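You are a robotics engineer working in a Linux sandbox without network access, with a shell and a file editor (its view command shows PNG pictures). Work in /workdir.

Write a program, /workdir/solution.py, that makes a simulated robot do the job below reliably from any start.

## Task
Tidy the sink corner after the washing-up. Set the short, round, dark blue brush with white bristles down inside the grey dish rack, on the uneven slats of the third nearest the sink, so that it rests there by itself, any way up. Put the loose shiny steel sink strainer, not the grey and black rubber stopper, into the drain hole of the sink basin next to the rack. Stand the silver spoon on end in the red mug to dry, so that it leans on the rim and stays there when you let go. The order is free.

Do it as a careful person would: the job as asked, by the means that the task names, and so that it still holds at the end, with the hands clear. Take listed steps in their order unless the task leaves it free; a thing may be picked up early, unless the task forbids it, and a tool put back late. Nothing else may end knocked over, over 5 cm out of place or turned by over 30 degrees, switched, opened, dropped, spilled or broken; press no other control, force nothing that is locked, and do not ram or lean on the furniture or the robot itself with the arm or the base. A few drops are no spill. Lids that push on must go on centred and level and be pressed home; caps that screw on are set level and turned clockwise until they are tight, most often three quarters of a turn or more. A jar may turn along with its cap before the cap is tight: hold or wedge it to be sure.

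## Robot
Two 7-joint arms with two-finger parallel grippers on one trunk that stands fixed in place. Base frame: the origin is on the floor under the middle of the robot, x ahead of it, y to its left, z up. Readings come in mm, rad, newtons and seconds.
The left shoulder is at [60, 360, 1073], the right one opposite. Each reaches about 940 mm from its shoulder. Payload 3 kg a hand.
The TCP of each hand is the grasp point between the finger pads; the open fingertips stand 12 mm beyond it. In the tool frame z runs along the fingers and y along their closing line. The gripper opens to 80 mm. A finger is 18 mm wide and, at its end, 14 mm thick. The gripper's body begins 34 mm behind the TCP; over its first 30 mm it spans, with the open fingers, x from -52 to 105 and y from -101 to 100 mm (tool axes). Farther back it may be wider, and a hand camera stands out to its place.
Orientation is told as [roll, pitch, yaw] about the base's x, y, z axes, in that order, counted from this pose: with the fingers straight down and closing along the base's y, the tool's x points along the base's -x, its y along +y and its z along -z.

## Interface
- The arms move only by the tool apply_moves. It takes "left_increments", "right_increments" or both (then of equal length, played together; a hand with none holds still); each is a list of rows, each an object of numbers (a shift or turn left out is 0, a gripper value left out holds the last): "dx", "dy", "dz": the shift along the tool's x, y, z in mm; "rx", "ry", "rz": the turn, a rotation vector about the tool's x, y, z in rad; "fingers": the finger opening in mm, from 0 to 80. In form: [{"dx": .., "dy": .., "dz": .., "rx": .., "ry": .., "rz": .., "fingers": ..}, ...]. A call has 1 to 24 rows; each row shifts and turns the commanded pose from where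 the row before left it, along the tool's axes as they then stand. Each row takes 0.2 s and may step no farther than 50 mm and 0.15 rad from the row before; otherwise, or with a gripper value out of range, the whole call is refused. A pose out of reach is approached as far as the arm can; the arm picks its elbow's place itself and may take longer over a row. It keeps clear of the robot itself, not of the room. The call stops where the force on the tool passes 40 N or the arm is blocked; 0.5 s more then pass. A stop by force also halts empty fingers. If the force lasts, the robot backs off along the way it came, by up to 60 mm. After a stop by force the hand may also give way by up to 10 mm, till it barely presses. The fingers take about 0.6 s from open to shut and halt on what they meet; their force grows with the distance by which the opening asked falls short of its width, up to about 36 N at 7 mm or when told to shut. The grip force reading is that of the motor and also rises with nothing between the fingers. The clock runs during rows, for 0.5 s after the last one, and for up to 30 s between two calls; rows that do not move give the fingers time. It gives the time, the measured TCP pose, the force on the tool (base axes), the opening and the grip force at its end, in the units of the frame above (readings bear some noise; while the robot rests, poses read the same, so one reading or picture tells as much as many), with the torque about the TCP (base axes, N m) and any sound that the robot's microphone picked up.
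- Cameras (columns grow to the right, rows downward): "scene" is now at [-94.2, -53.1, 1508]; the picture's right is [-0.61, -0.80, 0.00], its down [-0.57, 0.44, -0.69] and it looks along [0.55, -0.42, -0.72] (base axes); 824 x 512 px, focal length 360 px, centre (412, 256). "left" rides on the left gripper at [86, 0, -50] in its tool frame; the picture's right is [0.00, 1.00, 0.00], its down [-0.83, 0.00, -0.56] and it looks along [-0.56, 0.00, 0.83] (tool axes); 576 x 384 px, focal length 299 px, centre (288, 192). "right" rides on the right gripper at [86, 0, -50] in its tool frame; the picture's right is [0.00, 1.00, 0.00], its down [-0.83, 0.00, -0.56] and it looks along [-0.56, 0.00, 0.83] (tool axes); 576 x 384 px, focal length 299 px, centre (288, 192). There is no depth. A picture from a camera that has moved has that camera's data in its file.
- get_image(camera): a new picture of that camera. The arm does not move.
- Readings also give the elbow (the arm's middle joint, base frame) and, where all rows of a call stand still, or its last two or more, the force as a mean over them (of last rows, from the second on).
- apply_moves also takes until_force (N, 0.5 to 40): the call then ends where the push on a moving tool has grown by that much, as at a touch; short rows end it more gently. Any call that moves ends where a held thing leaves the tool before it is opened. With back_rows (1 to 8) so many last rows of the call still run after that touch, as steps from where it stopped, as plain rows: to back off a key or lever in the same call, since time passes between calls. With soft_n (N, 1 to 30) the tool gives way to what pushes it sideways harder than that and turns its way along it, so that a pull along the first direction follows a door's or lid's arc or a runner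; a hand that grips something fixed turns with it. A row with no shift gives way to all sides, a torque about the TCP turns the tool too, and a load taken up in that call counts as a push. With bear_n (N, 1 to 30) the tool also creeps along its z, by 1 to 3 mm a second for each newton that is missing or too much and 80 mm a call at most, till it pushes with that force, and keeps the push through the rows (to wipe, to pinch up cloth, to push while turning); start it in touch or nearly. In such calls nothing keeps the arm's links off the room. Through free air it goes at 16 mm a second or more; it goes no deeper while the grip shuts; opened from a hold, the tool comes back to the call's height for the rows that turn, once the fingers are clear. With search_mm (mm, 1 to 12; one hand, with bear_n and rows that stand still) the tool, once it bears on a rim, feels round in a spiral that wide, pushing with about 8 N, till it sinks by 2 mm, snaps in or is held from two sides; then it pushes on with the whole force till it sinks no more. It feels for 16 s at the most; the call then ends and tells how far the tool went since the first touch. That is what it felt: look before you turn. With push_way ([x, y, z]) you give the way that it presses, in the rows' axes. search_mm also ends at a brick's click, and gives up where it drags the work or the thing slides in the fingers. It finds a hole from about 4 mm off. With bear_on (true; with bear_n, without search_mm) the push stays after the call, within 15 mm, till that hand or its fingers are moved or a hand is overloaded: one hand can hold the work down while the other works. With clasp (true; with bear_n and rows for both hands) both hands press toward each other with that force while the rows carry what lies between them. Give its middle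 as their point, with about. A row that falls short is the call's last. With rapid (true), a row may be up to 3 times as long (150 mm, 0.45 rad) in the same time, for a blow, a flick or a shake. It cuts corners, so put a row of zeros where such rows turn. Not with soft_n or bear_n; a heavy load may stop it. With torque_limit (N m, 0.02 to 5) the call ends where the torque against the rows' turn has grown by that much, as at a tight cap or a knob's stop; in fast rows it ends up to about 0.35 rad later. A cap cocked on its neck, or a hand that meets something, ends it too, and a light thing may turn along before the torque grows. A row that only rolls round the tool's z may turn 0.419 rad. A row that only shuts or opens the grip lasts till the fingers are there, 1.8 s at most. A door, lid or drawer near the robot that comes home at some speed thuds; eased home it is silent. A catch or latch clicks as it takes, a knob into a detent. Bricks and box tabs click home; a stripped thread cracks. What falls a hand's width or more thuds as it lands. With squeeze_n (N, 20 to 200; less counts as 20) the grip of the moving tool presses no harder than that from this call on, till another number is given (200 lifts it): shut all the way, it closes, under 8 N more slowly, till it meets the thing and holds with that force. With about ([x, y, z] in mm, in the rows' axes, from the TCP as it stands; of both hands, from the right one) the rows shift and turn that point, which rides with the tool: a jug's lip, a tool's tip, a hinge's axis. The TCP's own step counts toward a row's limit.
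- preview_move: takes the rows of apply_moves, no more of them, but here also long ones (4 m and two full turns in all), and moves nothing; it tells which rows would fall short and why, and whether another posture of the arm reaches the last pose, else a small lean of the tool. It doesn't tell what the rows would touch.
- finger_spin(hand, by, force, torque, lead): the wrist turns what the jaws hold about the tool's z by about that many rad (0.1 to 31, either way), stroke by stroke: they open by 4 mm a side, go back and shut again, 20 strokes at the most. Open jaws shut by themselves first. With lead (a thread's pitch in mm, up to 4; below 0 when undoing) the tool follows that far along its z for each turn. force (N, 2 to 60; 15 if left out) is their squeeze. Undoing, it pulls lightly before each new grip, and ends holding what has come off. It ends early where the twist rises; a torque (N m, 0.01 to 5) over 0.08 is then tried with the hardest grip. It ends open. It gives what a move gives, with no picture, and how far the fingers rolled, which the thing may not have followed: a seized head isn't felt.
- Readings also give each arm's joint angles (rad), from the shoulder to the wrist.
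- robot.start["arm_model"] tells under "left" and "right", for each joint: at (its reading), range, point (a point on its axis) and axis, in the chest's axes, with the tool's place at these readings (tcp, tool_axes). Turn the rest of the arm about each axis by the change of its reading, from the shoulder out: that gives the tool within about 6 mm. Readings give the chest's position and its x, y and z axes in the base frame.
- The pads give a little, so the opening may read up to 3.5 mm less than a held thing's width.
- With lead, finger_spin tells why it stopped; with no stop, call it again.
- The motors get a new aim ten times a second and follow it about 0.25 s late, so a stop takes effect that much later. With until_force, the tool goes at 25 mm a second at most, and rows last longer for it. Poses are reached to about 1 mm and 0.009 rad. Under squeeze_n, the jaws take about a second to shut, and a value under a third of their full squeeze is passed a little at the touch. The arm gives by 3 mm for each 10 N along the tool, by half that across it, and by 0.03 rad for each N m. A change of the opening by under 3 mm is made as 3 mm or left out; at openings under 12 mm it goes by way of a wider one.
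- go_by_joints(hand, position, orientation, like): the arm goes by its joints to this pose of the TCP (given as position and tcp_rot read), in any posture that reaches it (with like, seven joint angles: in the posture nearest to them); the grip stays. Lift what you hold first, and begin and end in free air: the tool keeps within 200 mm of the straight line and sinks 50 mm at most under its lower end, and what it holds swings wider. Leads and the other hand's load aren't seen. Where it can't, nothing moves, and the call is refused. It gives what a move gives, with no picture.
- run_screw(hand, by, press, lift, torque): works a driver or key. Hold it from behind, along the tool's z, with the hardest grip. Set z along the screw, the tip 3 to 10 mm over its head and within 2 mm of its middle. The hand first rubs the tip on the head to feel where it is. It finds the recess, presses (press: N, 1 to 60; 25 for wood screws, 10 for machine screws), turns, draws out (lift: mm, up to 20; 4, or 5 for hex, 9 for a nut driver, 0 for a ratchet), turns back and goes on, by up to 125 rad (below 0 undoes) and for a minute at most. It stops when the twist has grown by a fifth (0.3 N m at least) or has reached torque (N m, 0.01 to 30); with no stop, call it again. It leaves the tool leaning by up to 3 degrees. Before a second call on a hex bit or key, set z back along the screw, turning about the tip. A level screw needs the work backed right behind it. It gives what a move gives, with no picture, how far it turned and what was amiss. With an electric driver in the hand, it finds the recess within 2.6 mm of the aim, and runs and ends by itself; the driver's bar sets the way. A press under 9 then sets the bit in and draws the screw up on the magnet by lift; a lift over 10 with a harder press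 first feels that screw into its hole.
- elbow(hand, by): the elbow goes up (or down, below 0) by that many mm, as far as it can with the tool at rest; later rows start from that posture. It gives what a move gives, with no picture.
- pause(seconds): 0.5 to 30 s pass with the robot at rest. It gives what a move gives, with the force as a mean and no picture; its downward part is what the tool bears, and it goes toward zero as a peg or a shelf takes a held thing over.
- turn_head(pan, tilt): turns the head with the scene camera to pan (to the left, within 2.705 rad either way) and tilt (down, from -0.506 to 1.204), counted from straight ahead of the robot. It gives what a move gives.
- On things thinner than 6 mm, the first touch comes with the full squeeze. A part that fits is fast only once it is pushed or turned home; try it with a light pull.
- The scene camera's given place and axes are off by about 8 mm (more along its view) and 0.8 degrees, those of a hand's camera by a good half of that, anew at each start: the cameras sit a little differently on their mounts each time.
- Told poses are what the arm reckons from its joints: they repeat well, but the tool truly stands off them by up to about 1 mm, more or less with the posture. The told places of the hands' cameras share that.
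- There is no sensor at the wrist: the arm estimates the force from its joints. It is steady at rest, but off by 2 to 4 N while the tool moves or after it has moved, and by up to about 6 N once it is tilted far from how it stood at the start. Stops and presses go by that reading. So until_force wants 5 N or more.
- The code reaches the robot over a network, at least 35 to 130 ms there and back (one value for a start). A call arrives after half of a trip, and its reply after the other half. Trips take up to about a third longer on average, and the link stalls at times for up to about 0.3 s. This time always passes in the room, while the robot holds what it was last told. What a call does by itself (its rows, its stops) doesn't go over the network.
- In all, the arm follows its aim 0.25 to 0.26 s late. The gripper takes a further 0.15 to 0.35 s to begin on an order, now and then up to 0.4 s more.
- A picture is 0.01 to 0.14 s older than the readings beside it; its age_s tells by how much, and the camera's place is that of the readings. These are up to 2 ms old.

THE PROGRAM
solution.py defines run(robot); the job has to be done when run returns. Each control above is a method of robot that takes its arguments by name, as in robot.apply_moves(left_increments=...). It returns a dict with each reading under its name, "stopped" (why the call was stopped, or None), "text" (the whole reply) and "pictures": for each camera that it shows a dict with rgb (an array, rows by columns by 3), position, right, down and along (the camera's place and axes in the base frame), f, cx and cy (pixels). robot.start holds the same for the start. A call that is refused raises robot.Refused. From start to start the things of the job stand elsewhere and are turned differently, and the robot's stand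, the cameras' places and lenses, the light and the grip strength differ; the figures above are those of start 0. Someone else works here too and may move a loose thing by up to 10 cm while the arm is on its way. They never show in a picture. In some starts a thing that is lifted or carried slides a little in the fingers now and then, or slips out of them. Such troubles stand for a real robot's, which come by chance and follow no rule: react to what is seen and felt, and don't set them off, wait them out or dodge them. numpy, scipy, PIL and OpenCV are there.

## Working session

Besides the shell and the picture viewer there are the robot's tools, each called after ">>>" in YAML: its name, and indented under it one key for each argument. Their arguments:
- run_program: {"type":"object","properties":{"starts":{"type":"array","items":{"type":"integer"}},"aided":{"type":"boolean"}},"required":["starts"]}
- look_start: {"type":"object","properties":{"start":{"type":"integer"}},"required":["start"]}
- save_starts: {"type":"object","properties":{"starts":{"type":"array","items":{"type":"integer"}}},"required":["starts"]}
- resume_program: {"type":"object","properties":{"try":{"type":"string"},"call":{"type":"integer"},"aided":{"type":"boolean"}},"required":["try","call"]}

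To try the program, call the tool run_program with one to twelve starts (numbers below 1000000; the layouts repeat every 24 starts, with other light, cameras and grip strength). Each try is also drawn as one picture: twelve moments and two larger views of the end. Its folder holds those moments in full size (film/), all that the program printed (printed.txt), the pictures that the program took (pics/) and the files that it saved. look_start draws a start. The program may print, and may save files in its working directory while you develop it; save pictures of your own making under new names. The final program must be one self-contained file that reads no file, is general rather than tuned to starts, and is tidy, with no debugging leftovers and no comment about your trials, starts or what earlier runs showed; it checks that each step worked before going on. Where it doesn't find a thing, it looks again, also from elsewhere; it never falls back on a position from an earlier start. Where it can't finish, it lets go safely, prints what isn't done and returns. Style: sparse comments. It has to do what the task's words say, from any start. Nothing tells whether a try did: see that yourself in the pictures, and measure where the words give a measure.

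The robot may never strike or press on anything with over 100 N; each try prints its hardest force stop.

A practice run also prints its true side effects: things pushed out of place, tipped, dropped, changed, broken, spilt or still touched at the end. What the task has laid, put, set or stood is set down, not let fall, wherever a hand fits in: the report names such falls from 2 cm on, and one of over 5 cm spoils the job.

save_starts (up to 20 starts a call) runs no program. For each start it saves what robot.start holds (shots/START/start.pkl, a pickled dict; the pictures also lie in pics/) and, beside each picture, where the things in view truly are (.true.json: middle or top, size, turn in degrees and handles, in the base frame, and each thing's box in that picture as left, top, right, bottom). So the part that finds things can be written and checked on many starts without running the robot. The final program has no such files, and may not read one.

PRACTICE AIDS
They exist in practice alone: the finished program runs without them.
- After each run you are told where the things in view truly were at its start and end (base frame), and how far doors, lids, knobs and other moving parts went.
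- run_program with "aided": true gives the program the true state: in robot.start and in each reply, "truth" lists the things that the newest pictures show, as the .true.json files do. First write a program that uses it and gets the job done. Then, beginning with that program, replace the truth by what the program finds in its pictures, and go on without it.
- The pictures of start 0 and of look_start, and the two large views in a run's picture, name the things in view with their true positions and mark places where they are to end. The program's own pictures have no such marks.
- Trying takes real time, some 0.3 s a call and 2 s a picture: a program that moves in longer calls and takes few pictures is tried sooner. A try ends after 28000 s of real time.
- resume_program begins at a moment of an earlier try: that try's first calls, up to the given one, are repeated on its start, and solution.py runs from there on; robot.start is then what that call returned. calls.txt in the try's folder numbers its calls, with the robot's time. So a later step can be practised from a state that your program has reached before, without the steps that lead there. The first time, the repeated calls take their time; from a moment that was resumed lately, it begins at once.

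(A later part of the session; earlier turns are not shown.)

>>> run_program:
  starts: [1062,1056,1057,1059,1061,1064]
  aided: true

```text
start 1062: the program ran to its end; ended at 958 s after 527 calls; force stops 0; side effects: dessert spoon was dropped, not set down; picture: runs/062_start1062/film.png
truly, at the start (base frame, mm): palm brush middle [767.0, -452.0, 958.0], turned -6.0 degrees; dish rack top [619.0, -136.0, 941.0], turned -90.0 degrees; basket strainer middle [771.0, -545.0, 951.0], turned -89.0 degrees; basket drain hole top [508.0, -499.0, 728.0], turned -90.0 degrees; spoon middle [273.0, 51.0, 919.0], turned -103.0 degrees; red mug top [323.0, -116.0, 917.0], turned -23.0 degrees; pull-down spray head middle [586.0, -519.0, 1147.0], slid to -0.0 (shut 0.0, open 75.0); mug middle [339.0, -123.0, 957.0], turned -23.0 degrees; spray button middle [590.0, -535.0, 1134.0], slid to -0.0 (shut 0.0, open 2.0); tap spout middle [691.0, -621.0, 1252.0], turned to -45.1 degrees (shut -45.0, open 48.0); dish rack middle [639.0, -36.0, 979.0], turned -90.0 degrees; tea towel middle [431.0, 275.0, 913.0], its own corners [[305.0, 365.0, 911.0], [303.0, 359.0, 913.0], [313.0, 360.0, 914.0], [314.0, 363.0, 916.0]], 26% lying open
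truly, at the end (base frame, mm): palm brush middle [767.0, -452.0, 958.0], turned -6.0 degrees; dish rack top [619.0, -136.0, 941.0], turned -90.0 degrees; basket strainer middle [771.0, -545.0, 951.0], turned -89.0 degrees; basket drain hole top [508.0, -499.0, 728.0], turned -90.0 degrees; spoon middle [230.0, -26.0, 911.0], turned 8.0 degrees; red mug top [323.0, -116.0, 917.0], turned -23.0 degrees; pull-down spray head middle [586.0, -519.0, 1147.0], slid to -0.0 (shut 0.0, open 75.0); tap spout middle [691.0, -621.0, 1252.0], turned to -45.1 degrees (shut -45.0, open 48.0)
truly, parts that move: pull-down spray head slides from 0 (shut) to 75 (open) mm: -0 at the start, -0 to -0 on the way, -0 at the end; spray button slides from 0 (shut) to 2 (open) mm: -0 at the start, -0 to -0 on the way, -0 at the end; tap spout turns from -45 (shut) to 48 (open) degrees: -45.1 at the start, -45.1 to -45.1 on the way, -45.1 at the end; brush soap button slides from 0 (shut) to 6 (open) mm: -0 at the start, -0 to -0 on the way, -0 at the end; tap lever turns from 0 (shut) to 42 (open) degrees: -0 at the start, -0 to -0 on the way, -0 at the end; tap heat knob turns from 0 (shut) to 90 (open) degrees: -0 at the start, -0 to -0 on the way, -0 at the end; pan cupboard door turns from 0 (shut) to 108 (open) degrees: 0 at the start, 0 to 0 on the way, 0 at the end
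  found [-236.  550.  919.] pitch 0 0.72 err [-0.5 -0.6 -0.5] 2d
DROP 0.56 [-176.  499. 1017.] pitch -42 mug [-187.  383.] w 0.0
spoon: dropped
spoon: the spoon has slipped out of the fingers
  found [-147.  505.  918.] pitch 0 0.67 err [-0.5  0.7 -1.1] 1d
  found [-215.  567.  918.] pitch 0 0.63 err [ 0.5  0.2 -0.8] 2d
spoon: the spoon has slipped out of the fingers
  found [-215.  570.  917.] pitch 0 0.67 err [-0.3 -1.3 -1.9] 2d
spoon: stopped in row 2 (right hand): the held thing left the tool; the commanded pose is now the measured one
spoon: the spoon has slipped out of the fingers
  found [-215.  571.  917.] pitch 0 0.7 err [-0.2 -0.9 -2.1] 2d
DROP 0.87 [-157.  440. 1102.] pitch -59 mug [-186.  383.] w 0.0
spoon: dropped
spoon: the spoon has slipped out of the fingers
  found [-268.  456.  917.] pitch 1 0.53 err [ 0.  -0.4  3. ] 3d
spoon: the fingers missed the spoon
  found [-270.  459.  917.] pitch 1 0.61 err [0.  0.1 3. ] 5d
spoon: the fingers missed the spoon
  found [-271.  461.  917.] pitch 2 0.61 err [0.5 0.3 3.6] 3d
spoon: the fingers missed the spoon
  found [-273.  462.  918.] pitch 3 0.53 err [-0.5 -0.6  4.7] 4d
spoon: the fingers missed the spoon
  found [-271.  463.  918.] pitch 1 0.54 err [1.1 0.7 5.1] 5d
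spoon: the fingers missed the spoon
  found [-276.  467.  918.] pitch 1 0.54 err [-0.6  0.4  5.6] 5d
spoon: the fingers missed the spoon
  found [-276.  466.  917.] pitch 5 0.55 err [-0.9 -0.7  5.3] 2d
spoon: the fingers missed the spoon
  found [-275.  471.  917.] pitch 4 0.54 err [1.2 1.8 5. ] 2d
spoon: the fingers missed the spoon
  found [-278.  475.  918.] pitch 2 0.46 err [-0.5  2.9  5.5] 7d
spoon: the fingers missed the spoon
  found [-280.  477.  918.] pitch 1 0.48 err [-1.5  2.8  7.2] 6d
spoon: the fingers missed the spoon
Not done: the spoon is not in the mug.

start 1056: the program ran to its end; ended at 712 s after 370 calls; force stops 0; side effects: none; picture: runs/062_start1056/film.png
truly, at the start (base frame, mm): palm brush middle [817.0, -501.0, 958.0], turned -6.0 degrees; dish rack top [669.0, -186.0, 941.0], turned -90.0 degrees; basket strainer middle [821.0, -595.0, 951.0], turned -89.0 degrees; basket drain hole top [559.0, -549.0, 728.0], turned -90.0 degrees; spoon middle [381.0, -22.0, 919.0], turned -10.0 degrees; mug middle [392.0, -168.0, 957.0], turned 80.0 degrees; pull-down spray head middle [636.0, -569.0, 1147.0], slid to -0.0 (shut 0.0, open 75.0); tea towel middle [481.0, 225.0, 913.0], its own corners [[355.0, 315.0, 911.0], [353.0, 309.0, 913.0], [363.0, 310.0, 914.0], [364.0, 313.0, 916.0]], 26% lying open; dish rack middle [689.0, -85.0, 979.0], turned -90.0 degrees
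truly, at the end (base frame, mm): palm brush middle [817.0, -501.0, 958.0], turned -6.0 degrees; dish rack top [669.0, -186.0, 941.0], turned -90.0 degrees; basket strainer middle [821.0, -595.0, 951.0], turned -89.0 degrees; basket drain hole top [559.0, -549.0, 728.0], turned -90.0 degrees; spoon middle [362.0, -185.0, 993.0], turned 1.0 degrees; pull-down spray head middle [636.0, -569.0, 1147.0], slid to -0.0 (shut 0.0, open 75.0)
truly, parts that move: pull-down spray head slides from 0 (shut) to 75 (open) mm: -0 at the start, -0 to -0 on the way, -0 at the end; brush soap button slides from 0 (shut) to 6 (open) mm: -0 at the start, -0 to -0 on the way, -0 at the end; tap spout turns from -45 (shut) to 48 (open) degrees: -45.1 at the start, -45.1 to -45.1 on the way, -45.1 at the end; tap lever turns from 0 (shut) to 42 (open) degrees: -0 at the start, -0 to -0 on the way, -0 at the end; tap heat knob turns from 0 (shut) to 90 (open) degrees: -0 at the start, -0 to -0 on the way, -0 at the end; pan cupboard door turns from 0 (shut) to 108 (open) degrees: 0 at the start, 0 to 0 on the way, 0 at the end
  found [-179.  526.  918.] pitch 1 0.51 err [-0.3 -1.  -1.2] 2d
DROP 0.58 [-186.  548. 1024.] pitch -51 mug [-171.  363.] w 0.0
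spoon: dropped
spoon: the spoon has slipped out of the fingers
  found [-205.  595.  920.] pitch 0 0.6 err [-0.3 -1.5  0.8] 1d
spoon: the spoon has slipped out of the fingers
  found [-230.  592.  919.] pitch 0 0.64 err [ 0.5 -0.5 -0.4] 2d
DROP 0.8 [-151.  483. 1089.] pitch -59 mug [-171.  363.] w 0.0
spoon: dropped
spoon: the spoon has slipped out of the fingers
  found [-231.  531.  920.] pitch -1 0.55 err [ 0.2 -1.1  0.7] 3d
DROP 0.44 [-185.  568. 1018.] pitch -42 mug [-171.  363.] w 0.0
spoon: dropped
spoon: the spoon has slipped out of the fingers
  found [-199.  602.  919.] pitch 0 0.57 err [-0.6 -0.7  0.1] 2d
DROP 0.64 [-179.  546. 1025.] pitch -53 mug [-171.  362.] w 0.0
spoon: dropped
spoon: the spoon has slipped out of the fingers
  found [-235.  580.  919.] pitch 1 0.49 err [-0.3 -0.9  0.6] 1d
spoon: the spoon is not where it was
  found [-164.  528.  919.] pitch 0 0.54 err [ 0.5 -1.4  0.1] 1d
spoon: the spoon has twisted between the fingers
  found [-184.  538.  919.] pitch 0 0.59 err [-0.  -1.5 -0.2] 1d
spoon: the spoon has slipped out of the fingers
  found [-216.  529.  919.] pitch -1 0.6 err [-0.8 -1.5 -0.4] 1d
spoon: the spoon has slipped out of the fingers
  found [-190.  542.  919.] pitch 0 0.61 err [ 0.1 -0.2 -0.2] 2d
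  found [-195.  364.  991.] pitch -48 0.55 err [ 1.9 -0.6 -2.5] 6d
Done.

start 1057: the program ran to its end; ended at 457 s after 240 calls; force stops 0; side effects: none; picture: runs/062_start1057/film.png
truly, at the start (base frame, mm): palm brush middle [767.0, -452.0, 958.0], turned -6.0 degrees; dish rack top [619.0, -136.0, 941.0], turned -90.0 degrees; basket strainer middle [771.0, -545.0, 951.0], turned -89.0 degrees; basket drain hole top [508.0, -499.0, 728.0], turned -90.0 degrees; spoon middle [293.0, 5.0, 919.0], turned 10.0 degrees; red mug top [347.0, -158.0, 917.0], turned 114.0 degrees; pull-down spray head middle [586.0, -519.0, 1147.0], slid to -0.0 (shut 0.0, open 75.0); spray button middle [590.0, -535.0, 1134.0], slid to -0.0 (shut 0.0, open 2.0); tap spout middle [691.0, -621.0, 1252.0], turned to -45.1 degrees (shut -45.0, open 48.0); mug middle [340.0, -142.0, 957.0], turned 114.0 degrees; dish rack middle [639.0, -36.0, 979.0], turned -90.0 degrees; tap lever middle [699.0, -771.0, 990.0], turned to -0.0 degrees (shut 0.0, open 42.0)
truly, at the end (base frame, mm): palm brush middle [767.0, -452.0, 958.0], turned -6.0 degrees; dish rack top [619.0, -136.0, 941.0], turned -90.0 degrees; basket strainer middle [771.0, -545.0, 951.0], turned -89.0 degrees; basket drain hole top [508.0, -499.0, 728.0], turned -90.0 degrees; spoon middle [336.0, -134.0, 993.0], turned -61.0 degrees; red mug top [347.0, -158.0, 917.0], turned 114.0 degrees; pull-down spray head middle [586.0, -519.0, 1147.0], slid to -0.0 (shut 0.0, open 75.0); tap spout middle [691.0, -621.0, 1252.0], turned to -45.1 degrees (shut -45.0, open 48.0)
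truly, parts that move: pull-down spray head slides from 0 (shut) to 75 (open) mm: -0 at the start, -0 to -0 on the way, -0 at the end; spray button slides from 0 (shut) to 2 (open) mm: -0 at the start, -0 to -0 on the way, -0 at the end; tap spout turns from -45 (shut) to 48 (open) degrees: -45.1 at the start, -45.1 to -45.1 on the way, -45.1 at the end; tap lever turns from 0 (shut) to 42 (open) degrees: -0 at the start, -0 to -0 on the way, -0 at the end; brush soap button slides from 0 (shut) to 6 (open) mm: -0 at the start, -0 to -0 on the way, -0 at the end; tap heat knob turns from 0 (shut) to 90 (open) degrees: -0 at the start, -0 to -0 on the way, -0 at the end; pan cupboard door turns from 0 (shut) to 108 (open) degrees: 0 at the start, 0 to 0 on the way, 0 at the end
  found [-215.  503.  919.] pitch 0 0.66 err [ 0.9 -0.4 -0.5] 2d
DROP 0.4 [-184.  489.  995.] pitch -24 mug [-163.  340.] w 0.0
spoon: dropped
spoon: the spoon has slipped out of the fingers
  found [-207.  495.  919.] pitch 0 0.49 err [-0.  -1.3 -0.3] 2d
DROP 0.71 [-152.  464. 1067.] pitch -56 mug [-163.  340.] w 0.0
spoon: dropped
spoon: the spoon has slipped out of the fingers
  found [-195.  538.  919.] pitch 0 0.54 err [-0.6 -1.2  0.2] 2d
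DROP 0.55 [-152.  475. 1017.] pitch -44 mug [-163.  340.] w 0.0
spoon: dropped
spoon: the spoon has slipped out of the fingers
  found [-184.  515.  919.] pitch -1 0.58 err [-0.4 -1.2 -0. ] 2d
DROP 0.8 [-160.  448. 1091.] pitch -62 mug [-163.  340.] w 0.0
spoon: dropped
spoon: the spoon has slipped out of the fingers
  found [-234.  510.  918.] pitch 0 0.57 err [ 0.7 -0.5 -0.9] 0d
  found [-173.  364.  988.] pitch -47 0.57 err [-0.1 -1.2 -4.6] 6d
Done.

start 1059: the program ran to its end; ended at 1207 s after 656 calls; force stops 0; side effects: none; picture: runs/062_start1059/film.png
truly, at the start (base frame, mm): palm brush middle [767.0, -551.0, 958.0], turned -6.0 degrees; dish rack top [619.0, -236.0, 941.0], turned -90.0 degrees; basket strainer middle [771.0, -645.0, 951.0], turned -89.0 degrees; basket drain hole top [509.0, -599.0, 728.0], turned -90.0 degrees; spoon middle [337.0, -28.0, 919.0], turned -174.0 degrees; pull-down spray head middle [586.0, -619.0, 1147.0], slid to -0.0 (shut 0.0, open 75.0); dish rack middle [639.0, -135.0, 979.0], turned -90.0 degrees; tap spout middle [691.0, -721.0, 1252.0], turned to -45.1 degrees (shut -45.0, open 48.0); tea towel middle [431.0, 175.0, 913.0], its own corners [[305.0, 265.0, 911.0], [303.0, 259.0, 913.0], [313.0, 260.0, 914.0], [314.0, 263.0, 916.0]], 26% lying open; brush soap button middle [772.0, -504.0, 957.0], slid to -0.0 (shut 0.0, open 6.0); disposer stopper middle [742.0, -426.0, 930.0], turned -90.0 degrees; mug middle [249.0, -244.0, 957.0], turned 84.0 degrees
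truly, at the end (base frame, mm): palm brush middle [767.0, -551.0, 958.0], turned -6.0 degrees; dish rack top [619.0, -236.0, 941.0], turned -90.0 degrees; basket strainer middle [771.0, -645.0, 951.0], turned -89.0 degrees; basket drain hole top [509.0, -599.0, 728.0], turned -90.0 degrees; spoon middle [469.0, -560.0, 761.0], turned 128.0 degrees; pull-down spray head middle [586.0, -619.0, 1147.0], slid to -0.0 (shut 0.0, open 75.0); tap spout middle [691.0, -721.0, 1252.0], turned to -45.1 degrees (shut -45.0, open 48.0); mug middle [249.0, -244.0, 957.0], turned 84.0 degrees
truly, parts that move: pull-down spray head slides from 0 (shut) to 75 (open) mm: -0 at the start, -0 to -0 on the way, -0 at the end; tap spout turns from -45 (shut) to 48 (open) degrees: -45.1 at the start, -45.1 to -45.1 on the way, -45.1 at the end; brush soap button slides from 0 (shut) to 6 (open) mm: -0 at the start, -0 to -0 on the way, -0 at the end; tap lever turns from 0 (shut) to 42 (open) degrees: -0 at the start, -0 to -0 on the way, -0 at the end; tap heat knob turns from 0 (shut) to 90 (open) degrees: -0 at the start, -0 to -0 on the way, -0 at the end; spray button slides from 0 (shut) to 2 (open) mm: -0 at the start, -0 to -0 on the way, -0 at the end; pan cupboard door turns from 0 (shut) to 108 (open) degrees: 0 at the start, 0 to 0 on the way, 0 at the end
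  found [-171.  571.  918.] pitch 0 0.64 err [ 0.5 -1.  -0.9] 2d
spoon: the spoon is not where it was
  found [-184.  506.  919.] pitch 0 0.58 err [ 0.4 -0.4 -0.2] 3d
DROP 0.82 [-175.  355. 1092.] pitch -63 mug [-263.  337.] w 0.0
spoon: dropped
spoon: the spoon has slipped out of the fingers
  found [-148.  273.  919.] pitch -1 0.43 err [-0.3  0.5 -0.1] 2d
spoon: the fingers missed the spoon
  found [-146.  273.  918.] pitch 0 0.47 err [-1.  -1.4 -1. ] 1d
  found [-192.  268.  919.] pitch -1 0.5 err [-0.2 -0.3 -0.2] 1d
spoon: go_by_joints was refused: it found no way there; nothing moved
  found [-192.  267.  919.] pitch 0 0.46 err [ 0.2 -1.8 -0.3] 0d
spoon: go_by_joints was refused: it found no way there; nothing moved
  found [-192.  268.  920.] pitch -1 0.44 err [ 0.5 -1.2  0.7] 1d
spoon: go_by_joints was refused: it found no way there; nothing moved
  found [-192.  267.  919.] pitch -2 0.42 err [-0.2 -1.7  0.2] 2d
spoon: go_by_joints was refused: it found no way there; nothing moved
  found [-192.  268.  918.] pitch -1 0.43 err [ 0.1 -1.1 -0.6] 1d
spoon: go_by_joints was refused: it found no way there; nothing moved
  found [-192.  267.  919.] pitch -1 0.46 err [ 0.  -1.5  0.3] 1d
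spoon: go_by_joints was refused: it found no way there; nothing moved
  found [-191.  268.  918.] pitch -1 0.5 err [ 0.9 -0.9 -0.5] 1d
spoon: go_by_joints was refused: it found no way there; nothing moved
  found [-192.  267.  919.] pitch -1 0.5 err [ 0.2 -1.3  0.1] 1d
spoon: the spoon has twisted between the fingers
  found [-174.  260.  919.] pitch -1 0.54 err [-0.9 -0.2  0.1] 1d
DROP 0.35 [-168.  193.  961.] pitch 10 mug [-262.  337.] w 0.0
spoon: dropped
spoon: the spoon has slipped out of the fingers
  found [ 54. 439. 950.] pitch 0 0.38 err [ 92.9 399.7 188.6] 60d
spoon: the spoon is not where it was
spoon: the spoon was not found
Not done: the spoon is not in the mug.

start 1061: the program ran to its end; ended at 699 s after 362 calls; force stops 0; side effects: none; picture: runs/062_start1061/film.png
truly, at the start (base frame, mm): palm brush middle [867.0, -302.0, 958.0], turned -6.0 degrees; dish rack top [719.0, 14.0, 941.0], turned -90.0 degrees; basket strainer middle [871.0, -395.0, 951.0], turned -89.0 degrees; basket drain hole top [609.0, -349.0, 728.0], turned -90.0 degrees; spoon middle [400.0, 268.0, 919.0], turned -168.0 degrees; pull-down spray head middle [686.0, -369.0, 1147.0], slid to -0.0 (shut 0.0, open 75.0); spray button middle [690.0, -385.0, 1134.0], slid to -0.0 (shut 0.0, open 2.0); mug middle [386.0, 45.0, 957.0], turned 66.0 degrees; tap spout middle [791.0, -471.0, 1252.0], turned to -45.1 degrees (shut -45.0, open 48.0); brush soap button middle [872.0, -254.0, 957.0], slid to -0.0 (shut 0.0, open 6.0); tap lever middle [799.0, -621.0, 990.0], turned to -0.0 degrees (shut 0.0, open 42.0); disposer stopper middle [842.0, -176.0, 930.0], turned -90.0 degrees; tap heat knob middle [852.0, -616.0, 991.0], turned to -0.0 degrees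 (shut 0.0, open 90.0); ribbed drip mat middle [831.0, -552.0, 923.0], turned -90.0 degrees
truly, at the end (base frame, mm): palm brush middle [867.0, -302.0, 958.0], turned -6.0 degrees; dish rack top [719.0, 14.0, 941.0], turned -90.0 degrees; basket strainer middle [871.0, -395.0, 951.0], turned -89.0 degrees; basket drain hole top [609.0, -349.0, 728.0], turned -90.0 degrees; spoon middle [394.0, 57.0, 997.0], turned -123.0 degrees; tea towel middle [531.0, 425.0, 913.0], its own corners [[405.0, 515.0, 911.0], [403.0, 509.0, 913.0], [413.0, 510.0, 914.0], [414.0, 513.0, 916.0]], 26% lying open
truly, parts that move: pull-down spray head slides from 0 (shut) to 75 (open) mm: -0 at the start, -0 to -0 on the way, -0 at the end; spray button slides from 0 (shut) to 2 (open) mm: -0 at the start, -0 to -0 on the way, -0 at the end; tap spout turns from -45 (shut) to 48 (open) degrees: -45.1 at the start, -45.1 to -45.1 on the way, -45.1 at the end; brush soap button slides from 0 (shut) to 6 (open) mm: -0 at the start, -0 to -0 on the way, -0 at the end; tap lever turns from 0 (shut) to 42 (open) degrees: -0 at the start, -0 to -0 on the way, -0 at the end; tap heat knob turns from 0 (shut) to 90 (open) degrees: -0 at the start, -0 to -0 on the way, -0 at the end; pan cupboard door turns from 0 (shut) to 108 (open) degrees: 0 at the start, 0 to 0 on the way, 0 at the end
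  found [-209.  616.  919.] pitch 0 0.64 err [-0.8 -1.2 -0.4] 2d
DROP 0.74 [-180.  513. 1029.] pitch -47 mug [-231.  377.] w 0.0
spoon: dropped
spoon: the spoon has slipped out of the fingers
  found [-148.  509.  920.] pitch -1 0.56 err [-1.9 -0.6  1.2] 1d
  found [-210.  583.  920.] pitch -1 0.64 err [0.1 2.  0.5] 3d
DROP 0.95 [-180.  402. 1128.] pitch -66 mug [-229.  379.] w 0.0
spoon: dropped
spoon: the spoon has slipped out of the fingers
  found [-112.  366.  920.] pitch -2 0.41 err [-0.4  0.3 -0.4] 1d
  found [-141.  573.  920.] pitch -5 0.45 err [-0.6 -0.  -0.2] 3d
DROP 0.63 [-176.  531. 1033.] pitch -64 mug [-231.  378.] w 0.0
spoon: dropped
spoon: the spoon has slipped out of the fingers
  found [-173.  484.  919.] pitch -1 0.56 err [-1.7 -0.5 -0.6] 1d
  found [-214.  583.  921.] pitch -2 0.56 err [-1.1 -0.9  1. ] 1d
DROP 0.26 [-172.  509. 1008.] pitch -29 mug [-231.  377.] w 0.0
spoon: dropped
spoon: the spoon has slipped out of the fingers
  found [-167.  487.  919.] pitch -1 0.51 err [-1.5 -0.3 -1.4] 1d
  found [-202.  589.  920.] pitch -1 0.5 err [1.4 0.  0.3] 4d
  found [-213.  407.  996.] pitch -59 0.52 err [ 1.2  0.7 -0.9] 2d
Done.

start 1064: the program ran to its end; ended at 644 s after 344 calls; force stops 0; side effects: none; picture: runs/062_start1064/film.png
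truly, at the start (base frame, mm): palm brush middle [767.0, -502.0, 958.0], turned -6.0 degrees; dish rack top [619.0, -186.0, 941.0], turned -90.0 degrees; basket strainer middle [771.0, -595.0, 951.0], turned -89.0 degrees; basket drain hole top [508.0, -549.0, 728.0], turned -90.0 degrees; spoon middle [328.0, -80.0, 919.0], turned 21.0 degrees; pull-down spray head middle [586.0, -569.0, 1147.0], slid to -0.0 (shut 0.0, open 75.0); mug middle [310.0, -247.0, 957.0], turned 102.0 degrees; dish rack middle [639.0, -86.0, 979.0], turned -90.0 degrees; tea towel middle [431.0, 225.0, 913.0], its own corners [[305.0, 315.0, 911.0], [303.0, 309.0, 913.0], [313.0, 310.0, 914.0], [314.0, 313.0, 916.0]], 26% lying open; rack cutlery cup middle [812.0, -208.0, 969.0], turned -90.0 degrees
truly, at the end (base frame, mm): palm brush middle [767.0, -502.0, 958.0], turned -6.0 degrees; dish rack top [619.0, -186.0, 941.0], turned -90.0 degrees; basket strainer middle [771.0, -595.0, 951.0], turned -89.0 degrees; basket drain hole top [508.0, -549.0, 728.0], turned -90.0 degrees; spoon middle [335.0, -280.0, 993.0], turned 139.0 degrees; red mug top [314.0, -264.0, 917.0], turned 102.0 degrees; pull-down spray head middle [586.0, -569.0, 1147.0], slid to -0.0 (shut 0.0, open 75.0); tap spout middle [691.0, -671.0, 1252.0], turned to -45.1 degrees (shut -45.0, open 48.0); mug middle [310.0, -247.0, 957.0], turned 102.0 degrees
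truly, parts that move: pull-down spray head slides from 0 (shut) to 75 (open) mm: -0 at the start, -0 to -0 on the way, -0 at the end; tap spout turns from -45 (shut) to 48 (open) degrees: -45.1 at the start, -45.1 to -45.1 on the way, -45.1 at the end; brush soap button slides from 0 (shut) to 6 (open) mm: -0 at the start, -0 to -0 on the way, -0 at the end; tap lever turns from 0 (shut) to 42 (open) degrees: -0 at the start, -0 to -0 on the way, -0 at the end; tap heat knob turns from 0 (shut) to 90 (open) degrees: -0 at the start, -0 to -0 on the way, -0 at the end; pan cupboard door turns from 0 (shut) to 108 (open) degrees: 0 at the start, 0 to 0 on the way, 0 at the end
  found [-180.  469.  917.] pitch 0 0.6 err [ 0.8  0.5 -1.8] 2d
DROP 0.28 [-188.  454.  994.] pitch -23 mug [-196.  284.] w 0.0
spoon: dropped
spoon: the spoon has slipped out of the fingers
  found [-207.  446.  918.] pitch 0 0.51 err [ 0.  -0.7 -1.4] 2d
DROP 0.75 [-149.  363. 1020.] pitch -47 mug [-196.  284.] w 0.0
spoon: dropped
spoon: the spoon has slipped out of the fingers
  found [-140.  316.  918.] pitch 0 0.38 err [-1.4  0.5 -2.1] 1d
  found [-168.  513.  919.] pitch 0 0.59 err [-0.1  0.4  0.3] 3d
DROP 0.33 [-149.  446.  993.] pitch -22 mug [-195.  284.] w 0.0
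spoon: dropped
spoon: the spoon has slipped out of the fingers
  found [-144.  429.  919.] pitch -1 0.42 err [0.  0.6 0.1] 2d
  found [-178.  511.  918.] pitch 0 0.63 err [-0.1 -0.3 -0.6] 3d
DROP 0.61 [-127.  374. 1016.] pitch -41 mug [-195.  284.] w 0.0
spoon: dropped
spoon: the spoon has slipped out of the fingers
  found [-122.  338.  918.] pitch 0 0.39 err [-1.1  0.8 -1. ] 0d
  found [-191.  503.  919.] pitch -1 0.58 err [ 0.3 -0.4  0.2] 1d
  found [-174.  268.  992.] pitch -55 0.47 err [-0.4  0.1 -0.6] 3d
Done.
```

```bash
cd /workdir && ls && wc -l src/*.py && cat build.py
```

```text
__pycache__
aid.py
aid2.py
build.py
cal.py
dev.py
devlog.py
e_all.py
e_pick.py
ed.py
ends.py
final.py
geo.py
inject_drop.py
inject_fall.py
inject_only.py
inject_rake.py
inject_roll.py
inject_slip.py
inject_spoon.py
kin.py
layouts.pkl
lg.py
lib.py
m1.py
m2.py
m3.py
mkset.py
mont.py
off.py
ov.py
pics
probe.py
rep.py
rp.py
runs
s1.py
s2.py
sheet.py
shots
solution.py
solution_044.py
solution_054.py
solution_060.py
sp.sh
src
src_019
src_029b
src_034
src_036
src_042
src_044
src_054
src_060
src_aided
start0
t1.py
t10.py
t11.py
t12.py
t13.py
t14.py
t15.py
t2.py
t20.py
t21.py
t22.py
t23.py
t24.py
t25.py
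t26.py
t27.py
t28.py
t29.py
t3.py
t30.py
t31.py
t32.py
t33.py
t34.py
t35.py
t36.py
t37.py
t38.py
t39.py
t4.py
t40.py
t41.py
t42.py
t43.py
t44.py
t45.py
t46.py
t47.py
t48.py
t49.py
t5.py
t50.py
t51.py
t52.py
t53.py
t54.py
t55.py
t56.py
t57.py
t58.py
t59.py
t6.py
t60.py
t61.py
t62.py
t63.py
t64.py
t65.py
t7.py
t70.py
t71.py
t72.py
t73.py
t74.py
t8.py
t9.py
tab.py
tomo.py
tomo2.py
tomo3.py
tomo4.py
unused.py
v2.py
vt.py
  520 src/a_motion.py
  353 src/b_vision.py
  226 src/c_job.py
  529 src/d_job.py
  179 src/things.py
    9 src/things_aid.py
 1816 total
import sys
src=''.join(open(f'/workdir/src/{f}.py').read() for f in ('a_motion','b_vision','things','c_job','d_job'))
open('/workdir/final.py','w').write(src)
if len(sys.argv)>1 and sys.argv[1]=='dev': src+=open('/workdir/devlog.py').read()
for extra in sys.argv[2:]: src+=open(f'/workdir/inject_{extra}.py').read()
open('/workdir/solution.py','w').write(src)
print([i+1 for i,l in enumerate(open('/workdir/final.py')) if len(l)>121], len(src.splitlines()))
```

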